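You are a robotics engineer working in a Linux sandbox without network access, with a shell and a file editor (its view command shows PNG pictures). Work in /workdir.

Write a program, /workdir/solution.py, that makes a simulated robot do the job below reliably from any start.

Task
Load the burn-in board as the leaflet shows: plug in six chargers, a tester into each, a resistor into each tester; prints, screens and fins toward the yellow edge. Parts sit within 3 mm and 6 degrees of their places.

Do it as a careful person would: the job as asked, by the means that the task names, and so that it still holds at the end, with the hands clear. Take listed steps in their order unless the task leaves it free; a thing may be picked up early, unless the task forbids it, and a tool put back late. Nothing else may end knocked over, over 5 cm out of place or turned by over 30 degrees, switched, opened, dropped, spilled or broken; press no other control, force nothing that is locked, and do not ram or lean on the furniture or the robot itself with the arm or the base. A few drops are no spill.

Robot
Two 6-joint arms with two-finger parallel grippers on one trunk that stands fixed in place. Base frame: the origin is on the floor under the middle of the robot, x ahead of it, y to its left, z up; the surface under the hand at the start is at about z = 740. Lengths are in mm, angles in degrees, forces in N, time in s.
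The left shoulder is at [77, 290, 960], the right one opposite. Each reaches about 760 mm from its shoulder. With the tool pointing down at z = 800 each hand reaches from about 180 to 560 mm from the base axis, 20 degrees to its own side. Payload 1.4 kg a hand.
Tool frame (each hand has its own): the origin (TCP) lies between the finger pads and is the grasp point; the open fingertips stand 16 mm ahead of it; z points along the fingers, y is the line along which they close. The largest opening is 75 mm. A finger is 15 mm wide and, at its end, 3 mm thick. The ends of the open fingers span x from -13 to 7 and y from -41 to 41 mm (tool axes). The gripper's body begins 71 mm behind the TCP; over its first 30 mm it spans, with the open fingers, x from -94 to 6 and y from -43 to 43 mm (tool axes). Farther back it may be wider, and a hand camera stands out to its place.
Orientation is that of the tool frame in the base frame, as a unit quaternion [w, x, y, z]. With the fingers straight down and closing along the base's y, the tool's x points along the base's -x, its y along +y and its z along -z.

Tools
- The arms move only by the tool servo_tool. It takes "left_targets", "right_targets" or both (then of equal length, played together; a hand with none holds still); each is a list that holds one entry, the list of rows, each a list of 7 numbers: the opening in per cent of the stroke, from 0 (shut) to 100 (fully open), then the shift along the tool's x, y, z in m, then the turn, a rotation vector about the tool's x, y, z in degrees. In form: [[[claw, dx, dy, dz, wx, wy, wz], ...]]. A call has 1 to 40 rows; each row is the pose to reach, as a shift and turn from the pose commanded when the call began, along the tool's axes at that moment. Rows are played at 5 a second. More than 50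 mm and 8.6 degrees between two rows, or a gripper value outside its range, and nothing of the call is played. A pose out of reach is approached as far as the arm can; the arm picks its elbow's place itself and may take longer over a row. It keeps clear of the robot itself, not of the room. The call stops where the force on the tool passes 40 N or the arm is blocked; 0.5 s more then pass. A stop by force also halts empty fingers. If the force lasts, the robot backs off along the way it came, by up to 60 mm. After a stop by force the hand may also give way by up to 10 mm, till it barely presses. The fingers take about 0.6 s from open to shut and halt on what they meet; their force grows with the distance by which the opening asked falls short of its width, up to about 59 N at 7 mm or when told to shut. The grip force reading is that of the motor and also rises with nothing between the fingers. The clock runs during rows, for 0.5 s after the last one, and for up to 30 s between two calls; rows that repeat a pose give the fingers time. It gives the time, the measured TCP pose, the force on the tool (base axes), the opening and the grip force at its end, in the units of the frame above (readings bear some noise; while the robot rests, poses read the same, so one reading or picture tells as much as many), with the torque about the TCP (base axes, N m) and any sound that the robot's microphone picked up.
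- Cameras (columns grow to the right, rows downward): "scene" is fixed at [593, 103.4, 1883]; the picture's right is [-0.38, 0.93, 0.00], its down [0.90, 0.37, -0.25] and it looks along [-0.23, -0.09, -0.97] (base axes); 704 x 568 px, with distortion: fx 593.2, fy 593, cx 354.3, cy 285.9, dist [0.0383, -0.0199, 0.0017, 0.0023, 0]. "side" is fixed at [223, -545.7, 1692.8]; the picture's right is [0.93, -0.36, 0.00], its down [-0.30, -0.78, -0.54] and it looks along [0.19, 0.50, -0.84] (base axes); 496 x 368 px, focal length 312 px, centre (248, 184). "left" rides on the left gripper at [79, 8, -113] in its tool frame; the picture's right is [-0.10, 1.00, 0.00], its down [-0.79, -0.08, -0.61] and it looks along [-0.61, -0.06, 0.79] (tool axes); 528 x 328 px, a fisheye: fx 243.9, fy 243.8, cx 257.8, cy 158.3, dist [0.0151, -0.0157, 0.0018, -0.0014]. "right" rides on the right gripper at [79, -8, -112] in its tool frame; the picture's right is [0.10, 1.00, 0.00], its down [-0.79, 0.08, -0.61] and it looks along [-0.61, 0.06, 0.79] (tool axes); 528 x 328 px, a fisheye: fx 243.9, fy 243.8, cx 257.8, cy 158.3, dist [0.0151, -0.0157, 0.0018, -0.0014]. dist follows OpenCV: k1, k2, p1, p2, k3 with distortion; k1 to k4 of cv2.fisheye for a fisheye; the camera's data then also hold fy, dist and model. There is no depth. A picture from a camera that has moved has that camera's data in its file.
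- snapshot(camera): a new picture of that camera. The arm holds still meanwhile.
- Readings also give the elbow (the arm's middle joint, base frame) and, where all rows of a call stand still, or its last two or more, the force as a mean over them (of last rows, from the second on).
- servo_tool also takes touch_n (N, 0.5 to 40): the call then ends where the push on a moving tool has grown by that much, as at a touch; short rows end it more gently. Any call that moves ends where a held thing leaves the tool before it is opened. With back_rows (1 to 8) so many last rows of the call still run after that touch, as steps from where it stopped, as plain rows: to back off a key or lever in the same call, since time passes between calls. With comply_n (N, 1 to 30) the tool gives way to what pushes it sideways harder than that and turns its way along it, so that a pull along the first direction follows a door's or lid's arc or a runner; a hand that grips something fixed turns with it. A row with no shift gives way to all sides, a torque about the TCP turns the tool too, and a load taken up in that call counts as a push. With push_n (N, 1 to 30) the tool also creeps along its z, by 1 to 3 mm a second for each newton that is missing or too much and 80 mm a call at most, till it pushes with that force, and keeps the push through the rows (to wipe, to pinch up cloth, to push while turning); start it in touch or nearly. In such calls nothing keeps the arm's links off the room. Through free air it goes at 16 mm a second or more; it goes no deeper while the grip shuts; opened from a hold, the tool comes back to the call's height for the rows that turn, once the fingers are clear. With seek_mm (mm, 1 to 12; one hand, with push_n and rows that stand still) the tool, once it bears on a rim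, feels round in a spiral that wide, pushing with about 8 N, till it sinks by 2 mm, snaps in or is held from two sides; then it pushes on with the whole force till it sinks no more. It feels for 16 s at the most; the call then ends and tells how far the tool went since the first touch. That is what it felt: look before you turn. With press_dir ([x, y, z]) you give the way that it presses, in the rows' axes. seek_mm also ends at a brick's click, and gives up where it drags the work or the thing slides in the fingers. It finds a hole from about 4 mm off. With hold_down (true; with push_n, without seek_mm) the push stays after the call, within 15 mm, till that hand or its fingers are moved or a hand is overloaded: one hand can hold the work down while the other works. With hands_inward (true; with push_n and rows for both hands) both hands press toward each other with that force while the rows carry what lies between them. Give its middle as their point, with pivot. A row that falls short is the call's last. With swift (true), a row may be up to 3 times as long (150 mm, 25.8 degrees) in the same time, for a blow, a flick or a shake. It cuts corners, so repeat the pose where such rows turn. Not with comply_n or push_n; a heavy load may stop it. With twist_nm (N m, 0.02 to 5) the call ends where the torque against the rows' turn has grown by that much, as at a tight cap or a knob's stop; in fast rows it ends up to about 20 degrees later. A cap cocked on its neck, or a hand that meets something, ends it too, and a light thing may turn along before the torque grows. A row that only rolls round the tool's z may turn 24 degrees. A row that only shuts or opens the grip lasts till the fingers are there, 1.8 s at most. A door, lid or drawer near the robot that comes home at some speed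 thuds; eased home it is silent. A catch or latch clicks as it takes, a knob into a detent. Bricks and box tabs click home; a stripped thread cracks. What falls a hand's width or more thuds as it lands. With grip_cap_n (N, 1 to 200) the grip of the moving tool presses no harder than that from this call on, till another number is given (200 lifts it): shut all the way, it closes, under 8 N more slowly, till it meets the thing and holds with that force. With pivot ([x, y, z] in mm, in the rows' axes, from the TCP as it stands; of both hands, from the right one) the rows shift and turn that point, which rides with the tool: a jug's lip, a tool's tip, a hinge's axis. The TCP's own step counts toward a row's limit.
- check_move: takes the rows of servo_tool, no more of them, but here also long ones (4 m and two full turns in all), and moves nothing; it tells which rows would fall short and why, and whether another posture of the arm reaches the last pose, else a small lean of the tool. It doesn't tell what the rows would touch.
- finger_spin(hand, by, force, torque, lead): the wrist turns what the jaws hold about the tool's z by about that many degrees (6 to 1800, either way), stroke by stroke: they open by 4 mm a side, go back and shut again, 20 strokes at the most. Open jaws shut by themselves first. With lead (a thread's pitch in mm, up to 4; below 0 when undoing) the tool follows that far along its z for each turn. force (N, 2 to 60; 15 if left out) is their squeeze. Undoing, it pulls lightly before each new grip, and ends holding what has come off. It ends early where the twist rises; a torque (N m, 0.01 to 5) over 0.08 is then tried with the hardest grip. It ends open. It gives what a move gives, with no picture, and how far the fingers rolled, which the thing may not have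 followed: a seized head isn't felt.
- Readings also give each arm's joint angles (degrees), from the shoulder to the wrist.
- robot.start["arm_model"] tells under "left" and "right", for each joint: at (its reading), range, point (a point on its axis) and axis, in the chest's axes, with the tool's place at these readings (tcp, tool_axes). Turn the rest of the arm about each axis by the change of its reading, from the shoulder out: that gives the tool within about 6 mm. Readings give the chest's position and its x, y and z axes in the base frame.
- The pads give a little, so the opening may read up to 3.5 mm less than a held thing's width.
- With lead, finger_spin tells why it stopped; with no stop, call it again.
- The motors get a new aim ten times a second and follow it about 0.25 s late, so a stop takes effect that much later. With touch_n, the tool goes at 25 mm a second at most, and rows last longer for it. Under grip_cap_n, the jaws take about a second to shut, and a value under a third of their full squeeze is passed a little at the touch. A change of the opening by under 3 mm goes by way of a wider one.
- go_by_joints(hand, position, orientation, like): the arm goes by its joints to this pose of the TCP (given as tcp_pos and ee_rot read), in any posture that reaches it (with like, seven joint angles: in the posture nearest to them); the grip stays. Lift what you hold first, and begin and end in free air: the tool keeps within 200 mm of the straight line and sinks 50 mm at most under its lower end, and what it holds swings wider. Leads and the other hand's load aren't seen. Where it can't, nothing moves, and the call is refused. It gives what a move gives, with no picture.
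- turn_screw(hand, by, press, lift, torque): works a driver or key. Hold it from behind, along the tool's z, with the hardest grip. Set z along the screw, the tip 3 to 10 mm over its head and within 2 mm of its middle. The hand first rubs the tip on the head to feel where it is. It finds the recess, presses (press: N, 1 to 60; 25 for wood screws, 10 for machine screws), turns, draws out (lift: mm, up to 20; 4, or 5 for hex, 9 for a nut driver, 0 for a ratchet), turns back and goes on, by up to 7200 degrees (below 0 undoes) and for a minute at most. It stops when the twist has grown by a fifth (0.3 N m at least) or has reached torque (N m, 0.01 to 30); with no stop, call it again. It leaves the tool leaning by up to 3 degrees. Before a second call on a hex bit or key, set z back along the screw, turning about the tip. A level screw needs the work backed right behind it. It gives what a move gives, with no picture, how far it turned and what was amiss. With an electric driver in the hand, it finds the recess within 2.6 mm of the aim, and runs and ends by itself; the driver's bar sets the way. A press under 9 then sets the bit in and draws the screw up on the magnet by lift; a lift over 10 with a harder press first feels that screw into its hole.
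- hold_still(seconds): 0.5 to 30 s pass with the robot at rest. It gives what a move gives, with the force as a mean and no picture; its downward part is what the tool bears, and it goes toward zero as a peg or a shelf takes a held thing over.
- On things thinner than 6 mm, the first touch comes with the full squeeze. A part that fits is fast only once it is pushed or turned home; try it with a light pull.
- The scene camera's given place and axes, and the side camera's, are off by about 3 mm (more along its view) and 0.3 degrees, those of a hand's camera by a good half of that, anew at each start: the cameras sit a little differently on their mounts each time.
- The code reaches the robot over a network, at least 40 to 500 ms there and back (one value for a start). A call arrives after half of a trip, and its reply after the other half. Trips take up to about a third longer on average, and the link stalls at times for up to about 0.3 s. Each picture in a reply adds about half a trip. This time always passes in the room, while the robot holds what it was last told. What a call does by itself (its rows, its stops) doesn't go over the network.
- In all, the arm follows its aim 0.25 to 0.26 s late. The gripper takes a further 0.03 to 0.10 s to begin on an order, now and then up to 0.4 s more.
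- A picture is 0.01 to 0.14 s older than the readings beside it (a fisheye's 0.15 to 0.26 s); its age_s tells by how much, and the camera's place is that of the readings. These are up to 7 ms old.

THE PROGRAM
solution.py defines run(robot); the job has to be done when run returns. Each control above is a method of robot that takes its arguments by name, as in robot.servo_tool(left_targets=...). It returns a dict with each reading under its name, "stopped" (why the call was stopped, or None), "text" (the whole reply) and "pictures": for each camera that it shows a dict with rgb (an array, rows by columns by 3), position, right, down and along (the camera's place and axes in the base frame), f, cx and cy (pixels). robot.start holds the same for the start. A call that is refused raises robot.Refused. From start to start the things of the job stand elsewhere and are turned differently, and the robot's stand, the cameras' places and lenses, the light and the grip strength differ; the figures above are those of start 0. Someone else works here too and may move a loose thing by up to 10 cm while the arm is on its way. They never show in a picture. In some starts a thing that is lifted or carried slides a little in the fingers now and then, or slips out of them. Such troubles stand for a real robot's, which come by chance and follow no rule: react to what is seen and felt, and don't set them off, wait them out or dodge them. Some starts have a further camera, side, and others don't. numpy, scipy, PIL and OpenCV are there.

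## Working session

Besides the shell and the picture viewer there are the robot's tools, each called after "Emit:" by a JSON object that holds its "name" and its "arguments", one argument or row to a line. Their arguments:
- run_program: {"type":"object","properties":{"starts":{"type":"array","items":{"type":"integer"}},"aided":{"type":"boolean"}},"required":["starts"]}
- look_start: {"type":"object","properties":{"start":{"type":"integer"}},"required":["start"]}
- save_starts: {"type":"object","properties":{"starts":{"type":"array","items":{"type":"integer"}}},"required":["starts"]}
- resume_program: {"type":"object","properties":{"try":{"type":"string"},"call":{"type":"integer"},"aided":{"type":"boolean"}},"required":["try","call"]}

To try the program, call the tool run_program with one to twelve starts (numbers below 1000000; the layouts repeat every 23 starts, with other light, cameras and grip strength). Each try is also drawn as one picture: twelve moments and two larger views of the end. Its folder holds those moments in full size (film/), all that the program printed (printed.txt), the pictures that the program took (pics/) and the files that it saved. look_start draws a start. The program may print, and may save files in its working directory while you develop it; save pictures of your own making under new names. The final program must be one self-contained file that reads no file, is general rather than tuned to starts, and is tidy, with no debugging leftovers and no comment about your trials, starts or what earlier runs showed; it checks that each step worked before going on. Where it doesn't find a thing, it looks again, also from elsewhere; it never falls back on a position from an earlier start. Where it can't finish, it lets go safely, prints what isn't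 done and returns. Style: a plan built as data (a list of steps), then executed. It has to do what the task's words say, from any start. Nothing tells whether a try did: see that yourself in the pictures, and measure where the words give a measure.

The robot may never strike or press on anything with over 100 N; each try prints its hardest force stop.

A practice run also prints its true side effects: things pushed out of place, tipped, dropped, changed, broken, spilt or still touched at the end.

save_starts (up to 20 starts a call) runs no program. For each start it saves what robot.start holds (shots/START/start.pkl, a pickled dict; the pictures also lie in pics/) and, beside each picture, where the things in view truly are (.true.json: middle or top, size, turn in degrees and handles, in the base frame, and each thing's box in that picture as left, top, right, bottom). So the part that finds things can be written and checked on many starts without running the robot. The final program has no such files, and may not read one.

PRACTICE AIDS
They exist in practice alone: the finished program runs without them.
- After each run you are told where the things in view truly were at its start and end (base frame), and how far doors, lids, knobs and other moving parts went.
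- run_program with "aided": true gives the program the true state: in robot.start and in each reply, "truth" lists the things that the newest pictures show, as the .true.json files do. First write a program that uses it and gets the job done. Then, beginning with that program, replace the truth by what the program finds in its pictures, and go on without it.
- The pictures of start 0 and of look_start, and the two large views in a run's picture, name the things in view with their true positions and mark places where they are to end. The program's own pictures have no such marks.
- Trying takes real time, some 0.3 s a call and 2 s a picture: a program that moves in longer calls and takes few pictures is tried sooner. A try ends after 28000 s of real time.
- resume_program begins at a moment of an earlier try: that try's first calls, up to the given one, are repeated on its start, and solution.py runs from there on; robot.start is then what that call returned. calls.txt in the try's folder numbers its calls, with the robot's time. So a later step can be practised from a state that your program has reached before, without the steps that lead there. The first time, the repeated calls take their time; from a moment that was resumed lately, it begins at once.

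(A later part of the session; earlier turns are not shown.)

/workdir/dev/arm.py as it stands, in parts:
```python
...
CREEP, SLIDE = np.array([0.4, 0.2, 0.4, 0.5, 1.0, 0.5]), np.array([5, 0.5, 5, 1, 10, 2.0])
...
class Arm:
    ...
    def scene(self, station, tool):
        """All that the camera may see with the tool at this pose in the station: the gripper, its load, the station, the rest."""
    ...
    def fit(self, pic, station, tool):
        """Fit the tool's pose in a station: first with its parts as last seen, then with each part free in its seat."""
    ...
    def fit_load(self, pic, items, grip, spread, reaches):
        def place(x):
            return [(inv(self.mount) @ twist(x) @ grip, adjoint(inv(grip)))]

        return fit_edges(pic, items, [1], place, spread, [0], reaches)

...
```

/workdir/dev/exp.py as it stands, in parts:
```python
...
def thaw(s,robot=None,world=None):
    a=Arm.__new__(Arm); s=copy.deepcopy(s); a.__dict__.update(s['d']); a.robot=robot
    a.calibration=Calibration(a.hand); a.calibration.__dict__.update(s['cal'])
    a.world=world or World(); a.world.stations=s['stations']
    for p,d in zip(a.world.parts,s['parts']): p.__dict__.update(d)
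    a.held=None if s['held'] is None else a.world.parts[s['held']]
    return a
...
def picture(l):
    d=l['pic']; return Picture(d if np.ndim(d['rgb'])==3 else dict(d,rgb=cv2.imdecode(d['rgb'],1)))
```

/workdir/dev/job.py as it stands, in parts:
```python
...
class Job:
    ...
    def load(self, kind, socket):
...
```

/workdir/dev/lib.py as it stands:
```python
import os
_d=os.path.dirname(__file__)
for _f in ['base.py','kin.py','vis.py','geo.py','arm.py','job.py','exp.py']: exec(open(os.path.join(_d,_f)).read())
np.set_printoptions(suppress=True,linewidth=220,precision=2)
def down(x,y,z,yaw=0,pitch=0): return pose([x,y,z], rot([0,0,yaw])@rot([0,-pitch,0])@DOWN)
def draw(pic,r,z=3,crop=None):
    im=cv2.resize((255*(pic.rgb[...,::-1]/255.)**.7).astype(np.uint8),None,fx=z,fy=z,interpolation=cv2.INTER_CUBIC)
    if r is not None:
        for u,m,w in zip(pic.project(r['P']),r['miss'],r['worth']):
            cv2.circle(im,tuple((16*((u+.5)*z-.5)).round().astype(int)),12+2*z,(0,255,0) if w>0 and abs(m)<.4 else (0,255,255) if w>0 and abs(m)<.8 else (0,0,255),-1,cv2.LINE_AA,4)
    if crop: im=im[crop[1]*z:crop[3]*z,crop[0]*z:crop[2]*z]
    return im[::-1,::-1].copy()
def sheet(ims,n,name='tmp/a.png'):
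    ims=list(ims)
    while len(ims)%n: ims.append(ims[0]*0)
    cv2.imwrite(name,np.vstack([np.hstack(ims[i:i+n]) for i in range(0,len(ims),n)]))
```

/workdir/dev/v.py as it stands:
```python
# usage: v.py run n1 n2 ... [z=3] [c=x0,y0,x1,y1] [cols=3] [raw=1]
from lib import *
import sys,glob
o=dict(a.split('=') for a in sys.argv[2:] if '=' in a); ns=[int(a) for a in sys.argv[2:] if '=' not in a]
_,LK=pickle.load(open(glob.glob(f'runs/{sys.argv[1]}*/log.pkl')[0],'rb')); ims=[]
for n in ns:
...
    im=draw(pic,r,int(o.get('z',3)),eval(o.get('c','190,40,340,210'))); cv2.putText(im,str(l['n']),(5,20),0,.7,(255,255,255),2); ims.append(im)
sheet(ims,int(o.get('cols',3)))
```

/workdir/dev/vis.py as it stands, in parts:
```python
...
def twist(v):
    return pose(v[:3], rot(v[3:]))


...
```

Emit:
{"name": "run_program", "arguments": {
  "starts": [0,1,2]
}}

```text
start 0: the program crashed; ended at 710 s after 490 calls; force stops 0; side effects: burn load0 is still touched; picture: runs/015_start0/film.png
truly, at the start (base frame, mm): new charger middle [476.0, 425.0, 780.0], turned -105.0 degrees; usb tester middle [507.0, 49.0, 771.0], turned -92.0 degrees; load resistor middle [415.0, -290.0, 771.0], turned -78.0 degrees; new charger middle [458.0, 359.0, 780.0], turned -105.0 degrees; usb tester middle [505.0, -1.0, 771.0], turned -92.0 degrees; load resistor middle [427.0, -343.0, 771.0], turned -78.0 degrees; new charger middle [441.0, 293.0, 780.0], turned -105.0 degrees; usb tester middle [504.0, -51.0, 771.0], turned -92.0 degrees; load resistor middle [439.0, -397.0, 771.0], turned -78.0 degrees; new charger middle [536.0, 409.0, 780.0], turned -105.0 degrees; usb tester middle [502.0, -101.0, 771.0], turned -92.0 degrees; load resistor middle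 [471.0, -277.0, 771.0], turned -78.0 degrees; new charger middle [518.0, 343.0, 780.0], turned -105.0 degrees; usb tester middle [500.0, -151.0, 771.0], turned -92.0 degrees; load resistor middle [483.0, -331.0, 771.0], turned -78.0 degrees; new charger middle [501.0, 277.0, 780.0], turned -105.0 degrees
truly, at the end (base frame, mm): new charger middle [590.0, -205.0, 793.0], turned -90.0 degrees; usb tester middle [590.0, 144.0, 846.0], turned -91.0 degrees; load resistor middle [445.0, 52.0, 924.0], turned -92.0 degrees; new charger middle [590.0, -135.0, 793.0], turned -90.0 degrees; usb tester middle [590.0, 75.0, 845.0], turned -90.0 degrees; load resistor middle [427.0, -343.0, 771.0], turned -78.0 degrees; new charger middle [590.0, -65.0, 793.0], turned -90.0 degrees; usb tester middle [590.0, 5.0, 846.0], turned -91.0 degrees; load resistor middle [438.0, -397.0, 771.0], turned -77.0 degrees; new charger middle [590.0, 5.0, 793.0], turned -90.0 degrees; usb tester middle [590.0, -65.0, 845.0], turned -90.0 degrees; load resistor middle [471.0, -277.0, 771.0], turned -78.0 degrees; new charger middle [590.0, 75.0, 793.0], turned -90.0 degrees; usb tester middle [590.0, -135.0, 846.0], turned -90.0 degrees; load resistor middle [483.0, -331.0, 771.0], turned -78.0 degrees; new charger middle [590.0, 145.0, 793.0], turned -90.0 degrees
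00 None None
LOST
found resistors [ 456. -336.   13.] 0.33192113
route 0.61 39 right resistors 0 ('testers', 0)
  #471 look r resistors w 1 share 0.81 [-45.9  -2.6  37.8  -0.5  -1.4  -0.6] [0.2 0.  0.  0.  0.8 0.8 0.8]
surprise 74
  #473 look r resistors w 1 share 0.84 [ 39.4   0.3 -31.9   0.1   0.5  -0. ] [1.  0.9 0.8 0.9 0.8 0.8 0.9]
surprise 669
#473 above [-51.4  -1.3  38.3  -0.1   1.6   0.3] F [1.3 1.1 3.7] w 46.2 
    pulse r [-2.  2.] [-4.6   4.94] [-2.56  2.39]
    pulse r [-2.  2.] [-4.56  4.9 ] [-1.54  1.83]
    pulse r [-2.    1.07] [-4.61  3.87] [-1.8  0.9]
    pulse r [-2.  0.] [-4.63  0.  ] [-2.06  0.06]
    pulse r [-2.  0.] [-4.62  0.  ] [-1.6 -0.2]
    pulse r [-2.  0.] [-4.67  0.  ] [-2.02  0.17]
    pulse r [-2.  0.] [-4.66  0.  ] [-1.56 -0.07]
    pulse r [-1.53  0.  ] [-4.19  0.  ] [-1.41 -0.05]
  #483 look r resistors w 0 share 0.78 [ 2.3  0.6 -0.5 -0.1  0.5  0.1] [1.  0.6 0.7 0.9 1.  0.9 0.9]
#483 down [-3.4  0.2 -1.1 -0.  -0.7 -0.6] F [-6.5 -1.6  2.2] w 46.2 
    pulse r [-0.91  0.  ] [-3.48  0.  ] [-0.56  0.09]
    pulse r [-0.35  0.  ] [-2.76  0.  ] [-0.59  0.12]
  #487 look r resistors w 0 share 0.79 [-0.  -0.5  0.1  0.2  0.1  0. ] [1.  0.6 0.8 0.9 0.9 0.9 0.9]
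#487 shut [ 1.1 -0.1  1.3 -0.1 -1.8  0.1] F [ 0.3 -0.2  0.9] w 28.8 
  #490 look r testers w 1 share 0.53 [ 4.9 -0.5 -0.   0.2 -1.  -0.2] [1.]
  #490 look r testers w 3 share 0.53 [ 7.1 -0.3 -0.5  0.3 -1.7 -0.2] [1.]
  #490 look r testers w 6 share 0.53 [10.3 -0.5 -2.   0.2 -2.6 -0.3] [1.]
Traceback (most recent call last):
  File "solution.py", line 1075, in run
    try: main(Spy(robot))
         ~~~~^^^^^^^^^^^^
  File "solution.py", line 1089, in main
    work(job,PLAN)
    ~~~~^^^^^^^^^^
  File "solution.py", line 1081, in work
    job.todo=steps[k:]; TRACE('step',job,s,round(time.time()-t0),round(time.process_time())); job.load(*s)
                                                                                              ~~~~~~~~^^^^
  File "solution.py", line 1024, in load
    self.plug(arm, *place, place == ('board', socket))
    ~~~~~~~~~^^^^^^^^^^^^^^^^^^^^^^^^^^^^^^^^^^^^^^^^^
  File "solution.py", line 968, in plug
    arm.look(station)
    ~~~~~~~~^^^^^^^^^
  File "solution.py", line 787, in look
    raise Lost(station)
<run_path>.Lost: testers

start 1: the program crashed; ended at 837 s after 653 calls; force stops 0; side effects: burn load2 is still touched; burn load2 does not stay where it was left; picture: runs/015_start1/film.png
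truly, at the start (base frame, mm): new charger middle [365.0, 359.0, 780.0], turned -51.0 degrees; usb tester middle [483.0, 20.0, 771.0], turned -98.0 degrees; load resistor middle [467.0, -324.0, 771.0], turned -119.0 degrees; new charger middle [408.0, 306.0, 780.0], turned -51.0 degrees; usb tester middle [476.0, -29.0, 771.0], turned -98.0 degrees; load resistor middle [440.0, -372.0, 771.0], turned -119.0 degrees; new charger middle [450.0, 253.0, 780.0], turned -51.0 degrees; usb tester middle [469.0, -79.0, 771.0], turned -98.0 degrees; load resistor middle [413.0, -420.0, 771.0], turned -119.0 degrees; new charger middle [413.0, 398.0, 780.0], turned -51.0 degrees; usb tester middle [462.0, -128.0, 771.0], turned -98.0 degrees; load resistor middle [518.0, -353.0, 771.0], turned -119.0 degrees; new charger middle [456.0, 345.0, 780.0], turned -51.0 degrees; usb tester middle [455.0, -178.0, 771.0], turned -98.0 degrees; load resistor middle [491.0, -401.0, 771.0], turned -119.0 degrees; new charger middle [498.0, 292.0, 780.0], turned -51.0 degrees
truly, at the end (base frame, mm): new charger middle [590.0, -205.0, 793.0], turned -90.0 degrees; usb tester middle [590.0, 145.0, 846.0], turned -90.0 degrees; load resistor middle [590.0, 75.0, 889.0], turned -91.0 degrees; new charger middle [590.0, -135.0, 793.0], turned -90.0 degrees; usb tester middle [590.0, 75.0, 845.0], turned -91.0 degrees; load resistor middle [592.0, 144.0, 890.0], turned -90.0 degrees; new charger middle [590.0, -65.0, 793.0], turned -90.0 degrees; usb tester middle [590.0, 5.0, 845.0], turned -91.0 degrees; load resistor middle [574.0, 11.0, 972.0], turned -90.0 degrees; new charger middle [590.0, 5.0, 793.0], turned -90.0 degrees; usb tester middle [590.0, -65.0, 846.0], turned -90.0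 degrees; load resistor middle [518.0, -352.0, 771.0], turned -119.0 degrees; new charger middle [590.0, 75.0, 793.0], turned -90.0 degrees; usb tester middle [590.0, -135.0, 846.0], turned -89.0 degrees; load resistor middle [491.0, -400.0, 771.0], turned -119.0 degrees; new charger middle [590.0, 145.0, 793.0], turned -90.0 degrees
 [ 0.2 -0.6 -0.1  0.   0.2 -0. ] [1.  1.  0.9 0.9 0.9 1.  1.  1.  1.  1.  0.9 0.8 0.  0.8 0.7]
play [-0.25  0.51  0.57 -0.08 -0.9  -1.08]
CHECKPOINT s638 call 638
STEP ('resistor', 2) 880 72
route 0.56 57 right resistors 2 ('board', 2)
  #641 look r resistors w 1 share 0.87 [-3.   0.9  1.5  0.2  2.4 -0.4] [0.  0.  0.9 0.9 0.7]
surprise 51
  #643 look r resistors w 1 share 0.92 [  2.8   0.6 -10.6  -0.5  -0.7  -0.2] [1.  0.9 0.9 0.9 0.9]
#643 above [-9.7  0.5 40.7  0.   1.2 -0.4] F [-2.9  1.9  2.6] w 46.0 
    pulse r [-2.   -1.19] [-5.08 -3.87] [-2.19 -0.84]
    pulse r [-1.48 -0.  ] [-4.48  0.  ] [-0.95 -0.13]
  #647 look r resistors w 0 share 0.80 [-2.5  1.4 -0.5 -0.4 -0.8 -0.1] [1.  0.7 0.8 0.9 0. ]
#647 down [ 1.1  2.9  1.5  0.6 -1.8  1.2] F [-3.1  2.8  5.4] w 46.0 
    pulse r [ 0.5  -0.88] [ 2.94 -3.56] [ 0.17 -0.93]
  #650 look r resistors w 0 share 0.70 [-1.   0.6  0.3 -0.2 -0.3 -0.2] [1.  0.6 0.7 0.8 0. ]
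  #650 look r resistors w 1 share 0.70 [-1.   0.6  0.2 -0.2 -0.3 -0.1] [1.  0.6 0.7 0.8 0. ]
  #650 look r resistors w 3 share 0.70 [-1.   0.6  0.2 -0.2 -0.3 -0.1] [1.  0.6 0.7 0.8 0. ]
  #650 look r resistors w 6 share 0.70 [-1.   0.6  0.2 -0.2 -0.3 -0.1] [1.  0.6 0.7 0.8 0. ]
#650 shut [ 1.7 -0.1  1.7 -0.  -2.   0.4] F [ 1.5  0.6 -0.3] w 29.0 
  #653 look r board w 1 share 0.04 [-35.2   9.8  -0.9  -0.5  -1.1   1.8] [0.  0.  0.  0.  0.  0.  0.  0.  0.  0.  0.  0.  0.  0.  0.1]
  #653 look r board w 3 share 0.00 None None
  #653 look r board w 6 share 0.00 None None
Traceback (most recent call last):
  File "solution.py", line 1075, in run
    try: main(Spy(robot))
         ~~~~^^^^^^^^^^^^
  File "solution.py", line 1089, in main
    work(job,PLAN)
    ~~~~^^^^^^^^^^
  File "solution.py", line 1081, in work
    job.todo=steps[k:]; TRACE('step',job,s,round(time.time()-t0),round(time.process_time())); job.load(*s)
                                                                                              ~~~~~~~~^^^^
  File "solution.py", line 1024, in load
    self.plug(arm, *place, place == ('board', socket))
    ~~~~~~~~~^^^^^^^^^^^^^^^^^^^^^^^^^^^^^^^^^^^^^^^^^
  File "solution.py", line 968, in plug
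    arm.look(station)
    ~~~~~~~~^^^^^^^^^
  File "solution.py", line 787, in look
    raise Lost(station)
<run_path>.Lost: board

start 2: the program crashed; ended at 4 s after 5 calls; force stops 0; side effects: none; picture: runs/015_start2/film.png
truly, at the start (base frame, mm): new charger middle [488.0, 324.0, 780.0], turned -105.0 degrees; usb tester middle [481.0, 20.0, 771.0], turned -88.0 degrees; load resistor middle [621.0, -356.0, 771.0], turned -67.0 degrees; new charger middle [470.0, 259.0, 780.0], turned -105.0 degrees; usb tester middle [482.0, -30.0, 771.0], turned -88.0 degrees; load resistor middle [642.0, -406.0, 771.0], turned -67.0 degrees; new charger middle [452.0, 193.0, 780.0], turned -105.0 degrees; usb tester middle [484.0, -80.0, 771.0], turned -88.0 degrees; load resistor middle [664.0, -457.0, 771.0], turned -67.0 degrees; new charger middle [548.0, 308.0, 780.0], turned -105.0 degrees; usb tester middle [486.0, -130.0, 771.0], turned -88.0 degrees; load resistor middle [674.0, -333.0, 771.0], turned -67.0 degrees; new charger middle [529.0, 242.0, 780.0], turned -105.0 degrees; usb tester middle [487.0, -180.0, 771.0], turned -88.0 degrees; load resistor middle [696.0, -384.0, 771.0], turned -67.0 degrees; new charger middle [511.0, 177.0, 780.0], turned -105.0 degrees
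truly, at the end (base frame, mm): new charger middle [488.0, 324.0, 780.0], turned -105.0 degrees; usb tester middle [481.0, 20.0, 771.0], turned -88.0 degrees; load resistor middle [621.0, -356.0, 771.0], turned -67.0 degrees; new charger middle [470.0, 259.0, 780.0], turned -105.0 degrees; usb tester middle [482.0, -30.0, 771.0], turned -88.0 degrees; load resistor middle [642.0, -406.0, 771.0], turned -67.0 degrees; new charger middle [452.0, 193.0, 780.0], turned -105.0 degrees; usb tester middle [484.0, -80.0, 771.0], turned -88.0 degrees; load resistor middle [664.0, -457.0, 771.0], turned -67.0 degrees; new charger middle [548.0, 308.0, 780.0], turned -105.0 degrees; usb tester middle [486.0, -130.0, 771.0], turned -88.0 degrees; load resistor middle [674.0, -333.0, 771.0], turned -67.0 degrees; new charger middle [529.0, 242.0, 780.0], turned -105.0 degrees; usb tester middle [487.0, -180.0, 771.0], turned -88.0 degrees; load resistor middle [696.0, -384.0, 771.0], turned -67.0 degrees; new charger middle [511.0, 177.0, 780.0], turned -105.0 degrees
fingers (array([-1.5, -0.3,  0.3, -0.1, -0.1, -0. ]), array([16.75]), array([20.]))
fingers (array([-0.1, -3. , -4.5,  0. ,  0. ,  0.1]), array([17.5]), array([20.]))
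found board [592. -32.   0.] 0.31353036
found chargers [500. 248. -15.] 0.25862068
found testers [ 488. -104.    2.] 0.34123468
found resistors [ 672. -396.   24.] 0.3434031
Traceback (most recent call last):
  File "solution.py", line 1075, in run
    try: main(Spy(robot))
         ~~~~^^^^^^^^^^^^
  File "solution.py", line 1088, in main
    for a in job.arms[::-1]: job.calibrate(a)
                             ~~~~~~~~~~~~~^^^
  File "solution.py", line 849, in calibrate
    self.travel(arm, pose([*(-back * unit((T[:3, 3] - shoulder(arm.hand))[:2])), 0]) @ T)
    ~~~~~~~~~~~^^^^^^^^^^^^^^^^^^^^^^^^^^^^^^^^^^^^^^^^^^^^^^^^^^^^^^^^^^^^^^^^^^^^^^^^^^
  File "solution.py", line 908, in travel
    self.fly(arm, goal)
    ~~~~~~~~^^^^^^^^^^^
  File "solution.py", line 911, in fly
    arm.move(self.gate(arm, arm.tool), goal)
    ~~~~~~~~^^^^^^^^^^^^^^^^^^^^^^^^^^^^^^^^
  File "solution.py", line 651, in move
    raise Trouble('a pose is out of reach')
<run_path>.Trouble: a pose is out of reach
```

```bash
cd /workdir; grep -v -e pulse -e "look" -e "load" -e CHECK runs/015_start0/printed.txt | cut -c1-110 | sed -n '7,30p;100,170p'; grep -A22 "STEP ('resistor', 0" runs/015_start0/printed.txt | cut -c1-150
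```

```text
surprise 426
STEP ('charger', 5) 0 8
route 0.61 42 left chargers 0 ('board', 2)
#26 above [-1.   0.4 36.7 -0.4  0.   0.2] F [0.3 1.6 4.1] w 58.9 
#28 down [-0.2 -0.2  1.4 -0.4 -0.  -0.1] F [-0.2  2.1  4. ] w 58.9 
#30 shut [ 0.1  0.   1.3 -0.5 -0.  -0.3] F [-0.3  0.5  0.7] w 45.5 
#36 near [-1.1  1.1  1.4  0.4  0.8 -0.1] F [12.2 -7.3 -0.9] w 45.5 
#42 hover [-0.7  1.   1.2  0.2  0.5 -0.2] F [ 3.4 -2.8  0.1] w 45.5 
#43 near [-0.1 -0.4  4.   0.2  0.4 -0.2] F [1.7 0.1 4.1] w 45.5 
#46 hover [ 0.7  0.4  4.   0.1 -0.3 -0.3] F [-1.8  1.6 -1.4] w 45.5 
#48 hover [-0.6 -0.2  3.5  0.1  0.3 -0.4] F [ 5.5 -3.1 -0.2] w 45.5 
#50 landed [-0.5  0.3 -6.3  0.5  0.8 -0.2] F [-1.2  1.8  6.8] w 45.5 
#52 seated [-0.5  0.3 13.1  0.5  0.8 -0.2] F [-4.1  4.3 -0.4] w 45.5 
play [ 0.02 -0.01 13.27  0.28  0.45 -0.05]
route 0.14 42 right board 2 ('board', 5)
#60 above [-1.5  1.  34.  -0.1  0.2  0.1] F [0.6 1.1 2.4] w 58.9 
#62 down [-1.3  0.2 -1.1 -0.2  0.4 -0.2] F [1.2 1.2 3.2] w 58.9 
#65 shut [ 0.7 -0.1 -0.1 -0.8 -0.4 -0.7] F [-4.5 -2.4  0.7] w 45.5 
#71 near [ 0.7 -1.1  6.  -0.1  0.4 -0.3] F [ 1.5 -0.4  4.3] w 45.5 
#74 hover [-0.3  0.3  7.3  0.3  0.1  0. ] F [ 0.9  0.4 -0.1] w 45.5 
#76 landed [-0.5  0.3 -5.8  0.   1.1  0.1] F [-2.5  0.1  5.9] w 45.5 
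#77 press 14 [ -1.5   0.8 -14.2  -0.    1.3   0.2] F [ 2.  -0.8 10.6] w 45.5 
#78 press 21 [ -3.5   1.1 -21.6   0.1   1.3   0.2] F [-0.2  0.7 19.5] w 45.5 snap
#80 seated [-1.4  0.2  0.4  0.1  1.3  0. ] F [-3.9 -1.6  2.3] w 45.5 
#254 above [-0.6 -1.8 38.2  0.   0.1 -0.4] F [0.1 0.9 3.3] w 59.4 
#256 down [ 1.5 -1.4  1.5 -0.   0.1 -0.3] F [0.4 0.1 3.2] w 59.4 
#259 shut [ 0.2  0.   0.5  0.3  0.5 -0. ] F [-1.  -0.1  0.6] w 45.4 
#265 near [-0.1  0.8  6.3  0.1  0.4  0.1] F [-0.3 -1.   5. ] w 45.4 
#269 hover [-1.3  0.   7.2 -0.2  0.1 -0. ] F [-0.6 -0.7 -0.6] w 45.4 
#272 hover [-0.4  0.2  7.7 -0.2  0.   0.1] F [-1.4 -0.6 -0.4] w 45.4 
#274 landed [ 0.  -0.  -6.3  0.1  1.1  0.1] F [-4.5  0.3  5.7] w 45.4 
#275 press 14 [ -0.8  -0.9 -14.7  -0.1   1.2  -0. ] F [-0.6 -1.2 10.3] w 45.4 
#276 press 21 [ -2.7  -1.2 -22.7  -0.1   1.4  -0. ] F [-1.8  0.5 18.3] w 45.4 snap
#278 seated [-0.9 -0.1  0.2  0.   1.4  0.1] F [ 0.  -0.7  3. ] w 45.4 
play [-0.12 -0.03  0.25 -0.04  0.57 -0.07]
STEP ('tester', 0) 468 30
route 0.0 30 left testers 0 ('board', 0)
#285 above [-1.3  3.  32.7  0.4  1.1  0.8] F [-0.4 -0.4  1.8] w 41.4 
#287 down [ 1.   2.1  1.2  0.2 -0.  -0.4] F [ 0.4 -0.4  3.7] w 41.4 
#290 shut [-0.2  0.1  1.  -0.6  0.2 -1.1] F [-2.1  1.1 -0.2] w 23.1 
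#296 near [ 2.5  1.3  8.7  0.  -0.1  0.4] F [-0.2 -0.5  3.5] w 23.1 
#298 hover [-0.4 -0.6  8.5 -0.7  0.2  0. ] F [-2.3  1.1 -1.2] w 23.1 
#300 landed [-0.1  0.1 -3.4 -0.4  1.9 -0.1] F [-9.1  3.8  6.2] w 23.1 
#301 press 14 [-0.4 -0.4 -9.8 -0.5  2.  -0.3] F [-4.4  2.3  9.2] w 23.1 snap
#303 seated [-0.2  0.   0.5 -0.4  1.6 -0.1] F [0.2 0.8 0.2] w 23.1 
play [-0.01 -0.45  1.    1.83 -0.39 -0.34]
STEP ('tester', 1) 501 33
route 0.02 36 left testers 1 ('board', 1)
#310 above [-1.1  2.  35.4  0.7  0.7  0.7] F [-7.3  3.9  1. ] w 41.2 
#312 down [-1.1  0.2 -0.5  0.1  0.2 -0.4] F [-0.3 -0.9  3.7] w 41.2 
#314 shut [-1.2  0.1 -0.7  0.2 -0.  -0.2] F [ 1.8 -2.5  0.1] w 23.0 
#320 near [ 1.9 -0.1  8.1  0.3  0.   0.2] F [ 0.1 -1.3  3.6] w 23.0 
#324 hover [ 0.2 -0.1  8.  -0.3  0.3 -0.2] F [-4.4  2.1 -0.8] w 23.0 
#326 landed [-0.2  0.1 -2.7  0.2  1.3 -0.2] F [-7.1  2.7  5.9] w 23.0 
#327 press 14 [-1.2 -0.6 -8.   0.1  1.4 -0.4] F [ 0.4 -1.8 10.7] w 23.0 
#328 press 21 [ -3.2  -0.9 -13.7   0.2   1.9  -0.6] F [ 2.4 -1.8 21.9] w 23.0 snap
#330 seated [-0.3  0.1  0.3  0.2  0.9 -0.2] F [-4.7  2.3  1.6] w 23.0 
play [-0.27  0.13  0.48 -0.38 -0.18 -0.37]
STEP ('tester', 2) 539 36
route 0.12 42 left testers 2 ('board', 2)
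#337 above [-2.   3.9 33.8  0.8  0.8  0.8] F [-1.1  0.   2.4] w 41.0 
#340 down [ 0.3  1.3 -0.4 -0.1 -0.1  0.2] F [-0.1  0.   4. ] w 41.0 
#343 shut [-1.2  0.1 -1.1 -0.8 -0.2 -1.1] F [-0.7  1.8  0.7] w 23.2 
#349 near [ 0.6  0.1  8.   0.1  0.  -0. ] F [-1.1 -0.5  3.5] w 23.1 
#355 hover [-0.2  0.   8.1 -0.2  0.1 -0.3] F [-2.7  2.1 -0.6] w 23.1 
#357 landed [-0.5  0.3 -2.7  0.3  0.8 -0.3] F [-4.5  1.7  6.6] w 23.1 
#358 press 14 [-1.8 -0.7 -9.9  0.2  0.9 -0.6] F [-0.5  0.2 11.7] w 23.1 snap
#360 seated [-0.4  0.2  0.3  0.4  0.9 -0.3] F [-3.9  3.1 -0.5] w 23.1 
play [-0.49  0.16  0.62 -0.12 -0.37 -0.97]
STEP ('tester', 3) 578 39
route 0.05 36 right testers 3 ('board', 3)
#369 above [-1.  -0.7 36.5 -0.1  0.5 -0.2] F [-7.3 -3.   0.3] w 41.4 
#371 down [ 0.5  0.   1.5 -0.1 -0.3 -0.4] F [0.1 2.2 3.8] w 41.4 
#373 shut [ 0.6 -0.   1.3 -0.  -0.4 -0.5] F [0.1 0.4 0.3] w 23.2 
#379 near [ 1.4  2.3  8.2  0.  -0.2  0.2] F [2.3 2.  3.6] w 23.2 
#382 hover [-0.5  0.3  7.7 -0.1 -0.1  0.2] F [-0.3  0.3 -0.3] w 23.2 
#384 landed [-0.4 -0.  -2.7 -0.6  0.8  0.2] F [-5.6 -2.2  7.2] w 23.2 
#385 press 14 [-1.2  0.5 -5.7 -0.4  1.1  0.4] F [-2.8 -1.2 11.4] w 23.2 
#386 press 21 [ -2.4   1.2 -11.1  -0.3   1.3   0.5] F [ 0.4  0.5 19.3] w 23.2 snap
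#388 seated [-0.3 -0.1  0.3 -0.4  0.8  0.1] F [-1.5  0.1  1.1] w 23.2 
play [-0.42  0.04  0.66  0.02 -0.25 -0.16]
STEP ('tester', 4) 615 42
route 0.01 33 right testers 4 ('board', 4)
#395 above [-0.5  0.5 37.6 -0.5  0.7  0.3] F [-7.3 -1.   0.8] w 41.2 
#397 down [ 0.8  1.   2.  -0.  -0.5  0.4] F [1.2 1.2 4.1] w 41.2 
#400 shut [ 0.  -0.   1.4  0.  -0.3  0.3] F [-1.3  0.7  0.2] w 23.2 
#406 near [ 2.   0.5  8.1  0.2 -0.3  0.1] F [1.  0.7 3.8] w 23.2 
#407 hover [-0.2 -1.1  8.   0.   0.   0. ] F [1.  0.7 3.8] w 23.2 
#416 hover [-0.4 -0.3  7.6 -0.   0.1  0.1] F [ 1.2 -0.7  0.9] w 23.2 
#418 landed [-0.6 -0.2 -2.4 -0.3  1.1  0.1] F [-3.2 -1.9  7.4] w 23.2 
#419 press 14 [-1.4  0.1 -6.6 -0.3  1.2  0.1] F [ 1.1 -0.2 11.4] w 23.2 
#420 press 21 [ -2.1   0.5 -10.7  -0.3   1.4   0.2] F [ 0.4 -0.7 19.9] w 23.2 snap
#422 seated [-0.6 -0.1  0.5 -0.5  0.5  0. ] F [-0.9 -1.1  1.8] w 23.2 
play [-0.39  0.02  1.05 -0.15 -0.43  0.11]
STEP ('tester', 5) 665 46
STEP ('resistor', 0) 708 49
route 0.61 39 right resistors 2 ('testers', 0)
  #459 look r resistors w 1 share 0.40 [-5.3  0.1  3.6 -0.6  1.2 -0.2] [0.4 0.  0.  0.  0.7 0.8 0.9]
  #459 look r resistors w 3 share 0.00 [-43.5   6.   -2.7  -3.2 -11.6   6.7] [0. 0. 0. 0. 0. 0. 0.]
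  #459 look r resistors w 6 share 0.00 [-62.  -12.7   7.5  -3.7  -6.4   5.9] [0. 0. 0. 0. 0. 0. 0.]
LOST
found resistors [ 456. -336.   13.] 0.33146176
route 0.61 39 right resistors 0 ('testers', 0)
  #463 look r resistors w 1 share 0.00 None None
  #463 look r resistors w 3 share 0.00 None None
  #463 look r resistors w 6 share 0.00 None None
LOST
found resistors [ 456. -336.   13.] 0.33137754
route 0.61 39 right resistors 0 ('testers', 0)
  #467 look r resistors w 1 share 0.00 None None
  #467 look r resistors w 3 share 0.03 [-37.8  -2.6  14.5  -0.5 -11.4  -0.5] [0.  0.  0.  0.  0.1 0.  0. ]
  #467 look r resistors w 6 share 0.00 None None
LOST
found resistors [ 456. -336.   13.] 0.33192113
route 0.61 39 right resistors 0 ('testers', 0)
  #471 look r resistors w 1 share 0.81 [-45.9  -2.6  37.8  -0.5  -1.4  -0.6] [0.2 0.  0.  0.  0.8 0.8 0.8]
surprise 74
  #473 look r resistors w 1 share 0.84 [ 39.4   0.3 -31.9   0.1   0.5  -0. ] [1.  0.9 0.8 0.9 0.8 0.8 0.9]
```

```bash
cd /workdir && python3 dev/v.py 015_start0 467 471 487 490 c=0,0,528,328 z=1 cols=2 && cp tmp/a.png tmp/b.png && python3 dev/v.py 015_start1 641 650 653 638 c=0,0,528,328 z=1 cols=2 && python3 -c "
import cv2,numpy as np
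cv2.imwrite('tmp/a.png',np.vstack([cv2.imread('tmp/b.png'),cv2.imread('tmp/a.png')]))"
```

```text
(no output)
```

View /workdir/tmp/a.png

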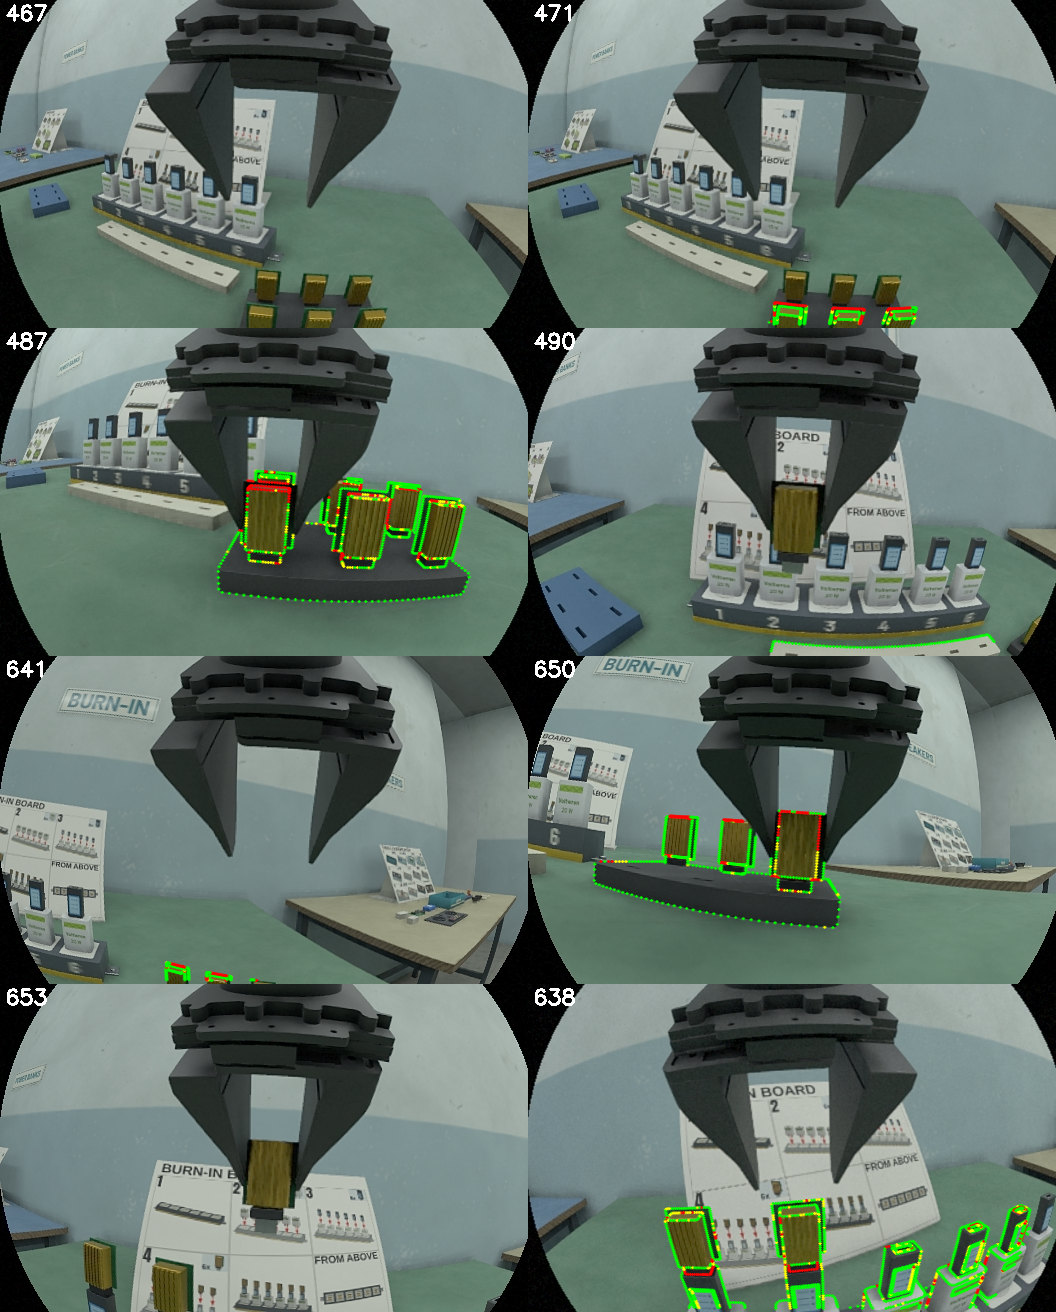

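```bash
cd /workdir && grep -A75 "STEP ('resistor', 0" runs/015_start1/printed.txt | grep -v pulse | cut -c1-170; cat > dev/v.py <<'EOF'
# usage: v.py run n1 n2 ... [z=3] [c=x0,y0,x1,y1] [cols=3] [raw=1]
from lib import *
import sys,glob
o=dict(a.split('=') for a in sys.argv[2:] if '=' in a); ns=[int(a) for a in sys.argv[2:] if '=' not in a]
_,LK=pickle.load(open(glob.glob(f'runs/{sys.argv[1]}/log.pkl')[0],'rb')); ims=[]
for n in ns:
    l=[l for l in LK if l['n']<=n][-1]; a=thaw(l['state']); pic=picture(l)
    r=None if 'raw' in o else a.fit(pic,l['station'],l['tool'])
    if r and a.held:
        f=a.fit_load(pic,a.scene(l['station'],l['tool']@twist(r['x'][:6])),a.grip,CREEP,(1.5,1.5))
        if f: r={k:np.concatenate([r[k],f[k]]) for k in('P','miss','worth')}
    im=draw(pic,r,int(o.get('z',3)),eval(o.get('c','190,40,340,210'))); cv2.putText(im,str(l['n']),(5,20),0,.7,(255,255,255),2); ims.append(im)
sheet(ims,int(o.get('cols',3)))
EOF
```

```text
STEP ('resistor', 0) 661 51
route 0.61 39 right resistors 1 ('testers', 0)
  #468 look r resistors w 1 share 0.82 [-45.5   0.8  34.7   0.4  -0.3   0.2] [0.5 0.  0.  0.  0.9 0.9 0.6]
surprise 816
  #470 look r resistors w 0 share 0.27 [-6.1 -0.3  0.5 -0.6  1.3  0. ] [0.  0.  0.  0.  0.9 0.9 0.5]
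  #470 look r resistors w 1 share 0.80 [ 42.    0.6 -35.8  -0.3  -0.5   0.2] [1.  0.9 0.9 0.6 0.9 0.9 0.7]
surprise 973
#470 above [-56.2   0.3  38.8   0.1   1.    0.1] F [ 1.9 -0.3  2.7] w 46.2 
  #480 look r resistors w 0 share 0.74 [-2.7 -0.3 -0.3  0.1 -0.2  0.2] [1.  0.7 0.8 0.6 1.  0.9 0.6]
#480 down [ 3.4  1.2  2.9  0.6 -0.5 -0.2] F [-7.8  1.8  3. ] w 46.2 
  #485 look r resistors w 0 share 0.76 [-0.2  0.6 -0.4 -0.3  0.1 -0.1] [1.  0.8 0.6 0.8 0.9 1.  0.7]
#485 shut [ 1.  -0.1  1.9  0.3 -0.4 -1.3] F [0.1 0.8 1.2] w 28.8 
  #488 look r testers w 1 share 0.72 [ 4.7 -5.2  2.4  0.3  1.7 -0.3] [1.]
  #488 look r testers w 3 share 0.72 [ 4.7 -5.6  1.8  0.1  1.8 -0.3] [1.]
  #488 look r testers w 6 share 0.72 [ 4.8 -5.2  2.4  0.3  1.7 -0.3] [1.]
slid? 0.59 0.58 [ 0.76 -0.07 -1.51 -0.36 -1.05  0.06]
slid? 0.59 0.58 [ 0.83 -0.12 -1.58 -0.41 -1.21  0.15]
    load 0.59 [ 0.2  0.  -0.5 -0.2  0.1  0.1]
  #490 look r testers w 0 share 0.79 [ 1.6 -1.   2.5  0.5  0.3 -0.1] [1.]
slid? 0.69 0.68 [ 0.96 -0.16 -1.75 -0.79 -1.76  0.13]
slid? 0.69 0.71 [ 0.92 -0.13 -1.68 -0.79 -1.68  0.03]
    load 0.69 [ 0.2 -0.1 -0.6 -0.4 -0.3  0.1]
#491 near [-0.3 -1.3  2.3 -0.5  0.4 -0.1] F [-1.9 -1.6  2.3] w 28.8 
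  #495 look r testers w 0 share 0.73 [-0.4  1.5 -0.2 -0.   0.1  0.1] [1.]
slid? 0.69 0.7 [ 0.74 -0.15 -1.46 -0.59 -1.    0.19]
slid? 0.69 0.72 [ 0.7  -0.12 -1.39 -0.51 -0.9   0.12]
    load 0.69 [ 0.2 -0.1 -0.6 -0.4  0.2  0.1]
#495 hover [ 0.   1.5  2.4 -0.   0.9 -0.2] F [-2.6 -2.  -0.3] w 28.8 
  #500 look r testers w 0 share 0.74 [ 0.1  0.2 -0.  -0.1  0.  -0.1] [1.]
slid? 0.69 0.72 [ 0.78 -0.14 -1.55 -0.73 -1.21  0.02]
slid? 0.69 0.72 [ 0.79 -0.11 -1.55 -0.84 -1.24 -0.15]
    load 0.69 [ 0.2 -0.  -0.6 -0.3  0.1  0. ]
#500 hover [ 0.1  0.2  2.7 -0.4  0.5 -0.2] F [2.1 2.5 0.3] w 28.8 
  #502 look r testers w 0 share 0.74 [ 1.  -0.1  0.9 -0.1  0.2  0.2] [1.]
    load 0.72 [ 0.2 -0.  -0.6 -0.4  0.2  0.1]
#502 landed [-2.3 -1.5 -7.8 -1.   1.3 -0.1] F [1.4 1.3 7.6] w 28.8 
  #506 look r testers w 0 share 0.75 [-0.9 -0.2 -0.4  0.1 -0.2 -0.1] [1.]
slid? 0.64 0.65 [ 0.53 -0.11 -1.01 -0.78 -0.41 -0.02]
slid? 0.64 0.65 [ 0.58 -0.11 -1.08 -0.79 -0.5  -0.03]
    load 0.64 [ 0.1 -0.1 -0.3 -0.4  0.3  0.1]
#506 hover [ 0.5 -0.8  7.6 -0.5  0.4 -0.4] F [-1.9 -3.4 -1.5] w 28.8 
  #508 look r testers w 0 share 0.74 [-0.   0.2 -0.2  0.1  0.1  0.1] [1.]
slid? 0.66 0.68 [ 0.54 -0.11 -1.02 -0.84 -0.36 -0.06]
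slid? 0.66 0.67 [ 0.6  -0.12 -1.11 -0.94 -0.51 -0.11]
    load 0.66 [ 0.1 -0.1 -0.4 -0.5  0.2  0.1]
#508 hover [-0.6  0.3  7.7 -0.3  0.8 -0.2] F [-0.8 -0.6 -1. ] w 28.8 
  #510 look r testers w 0 share 0.74 [ 1.  -0.4  0.9 -0.1  0.4  0.2] [1.]
    load 0.71 [ 0.2 -0.  -0.5 -0.4 -0.   0.1]
#510 landed [-2.5 -1.6 -7.5 -1.4  1.5 -0.3] F [-2.9 -4.   6.4] w 28.8 
```

```bash
cd /workdir && sed -n "/STEP ('resistor', 0/,\$p" runs/015_start1/printed.txt | grep -e "^#" -e route -e play| sed -n '10,70p' | cut -c1-100; python3 dev/v.py 015_start1 470 485 490 502 z=4 cols=4 c=210,50,310,200; cp tmp/a.png tmp/b.png;  python3 dev/v.py 015_start1 470 485 490 502 z=4 cols=4 c=210,50,310,200 raw=1; python3 -c "
import cv2,numpy as np
cv2.imwrite('tmp/a.png',np.vstack([cv2.imread('tmp/b.png'),cv2.imread('tmp/a.png')]))"
```

```text
#508 hover [-0.6  0.3  7.7 -0.3  0.8 -0.2] F [-0.8 -0.6 -1. ] w 28.8 
#510 landed [-2.5 -1.6 -7.5 -1.4  1.5 -0.3] F [-2.9 -4.   6.4] w 28.8 
#520 hover [ 0.9 -0.8  7.3 -1.   0.5 -0.6] F [2.1 1.3 0.1] w 28.8 
#524 hover [-0.5 -0.5  6.9 -1.2  0.8 -0.6] F [ 0.6 -0.5  0.3] w 28.8 
#527 hover [ 0.3  0.5  7.2 -0.9  0.6 -0.6] F [2.9 2.6 0.9] w 28.8 
#529 landed [-1.5 -1.4 -8.  -2.1  1.4 -0.4] F [0.7 0.5 7.2] w 28.8 
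#532 hover [-0.1 -0.5  7.3 -1.5  0.9 -0.4] F [ 1.2 -0.2  0.8] w 28.8 
#534 landed [-1.3 -1.4 -7.9 -2.5  1.6 -0.5] F [-4.7 -5.   7.7] w 28.8 
#536 seated [-0.  -1.1  0.9 -2.6  1.3 -0.5] F [-2.3 -2.6  0.1] w 28.8 
play [ 0.03 -0.37  0.48  0.06 -0.6  -0.41]
route 0.02 33 left testers 0 ('board', 0)
#544 above [ 0.9  1.1 36.8  0.5  0.6  0.4] F [-7.2  4.4  0.1] w 46.2 
#546 down [ 0.6  1.1  2.7  0.3  0.4 -0. ] F [ 0.4 -1.1  3.6] w 46.2 
#548 shut [ 1.7 -0.1  1.6  0.1  0.8  0. ] F [-0.1 -0.3 -0.3] w 28.8 
#554 near [-0.4  1.   4.   0.1  0.5  0.2] F [ 1.3 -0.3  3.3] w 28.8 
#563 hover [ 0.3 -0.3  4.7 -0.2  0.4  0.1] F [-4.   1.3 -1.7] w 28.8 
#565 landed [ 0.5 -0.2 -2.7  0.1  1.6 -0. ] F [-8.   1.9  5.8] w 28.8 
#566 press 14 [-0.1 -0.  -5.7  0.2  2.  -0. ] F [ 0.5 -1.1 12.7] w 28.8 
#567 press 21 [ -0.4  -0.4 -10.5   0.1   2.2  -0. ] F [-4.2  0.4 16.8] w 28.8 snap
#569 seated [ 0.7 -0.1  0.3  0.6  0.7  0.1] F [-8.2  2.9 -3.3] w 28.8 
play [ 0.28 -0.25  1.16 -0.08  1.33 -0.34]
route 0.61 33 right resistors 0 ('testers', 0)
#577 above [ 1.2 -0.3 36.5  0.2  0.1  0. ] F [-5.9  0.2  1.1] w 46.0 
#579 down [ 0.2 -0.2 -0.   0.1  0.8  0.5] F [ 0.6 -1.2  4.2] w 46.0 
#581 shut [ 0.8 -0.   0.1 -0.   0.5  0.3] F [ 0.6 -1.4 -1.2] w 28.8 
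#587 near [ 0.9 -0.4  3.1 -0.3  0.3 -0.3] F [-9.4 -7.7  1.3] w 28.8 
#592 hover [ 0.4  1.6  2.5  0.2 -0.1 -0. ] F [-3.6 -4.1 -1.2] w 28.8 
#595 hover [ 0.2  0.3  2.6 -0.1 -0.2 -0.1] F [ 3.7  4.  -0.5] w 28.8 
#597 landed [-1.4 -1.4 -8.  -0.9  0.8 -0.2] F [0.5 1.  8.5] w 28.8 
#599 seated [-0.8 -1.1  1.2 -0.9  0.7 -0.3] F [ 0.9 -0.3  0.5] w 28.8 
play [ 0.07 -0.4   0.26  0.19 -0.35  0.02]
route 0.08 39 left testers 0 ('board', 1)
#607 above [-1.7  2.7 34.8  0.2  1.8  0.1] F [-7.1  5.4  1. ] w 46.0 
#610 down [ 3.  -1.7  4.2 -0.6 -0.9  0. ] F [1.4 1.1 3.3] w 46.0 
#614 shut [ 0.4 -0.2  0.8  0.2 -1.9  0.6] F [ 0.6  0.5 -0.3] w 28.8 
#620 near [-0.3  0.5  3.5  0.   0.4  0.3] F [ 5.9 -3.9  3.3] w 28.8 
#625 hover [ 1.5 -1.5  4.4 -0.4 -0.6  0. ] F [-1.5  0.3 -0.1] w 28.8 
#629 hover [-0.1 -0.2  3.5 -0.4 -0.2  0.1] F [-0.7  0.6  0.4] w 28.8 
#631 landed [-0.6 -0.  -2.4  0.3 -0.4 -0.2] F [ 0.1 -0.9  8.5] w 28.8 
#632 press 14 [-2.  -0.2 -6.   0.5  0.  -0.4] F [-0.6 -0.8 13.3] w 28.8 
#633 press 21 [ -3.4  -0.2 -11.8   0.5   0.5  -0.5] F [-0.9  0.  19.5] w 28.8 snap
#635 seated [-0.5  0.3  0.3 -0.1  0.5  0.3] F [-4.2  2.6 -0.1] w 28.8 
play [-0.25  0.51  0.57 -0.08 -0.9  -1.08]
route 0.56 57 right resistors 2 ('board', 2)
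#643 above [-9.7  0.5 40.7  0.   1.2 -0.4] F [-2.9  1.9  2.6] w 46.0 
#647 down [ 1.1  2.9  1.5  0.6 -1.8  1.2] F [-3.1  2.8  5.4] w 46.0 
#650 shut [ 1.7 -0.1  1.7 -0.  -2.   0.4] F [ 1.5  0.6 -0.3] w 29.0 
```

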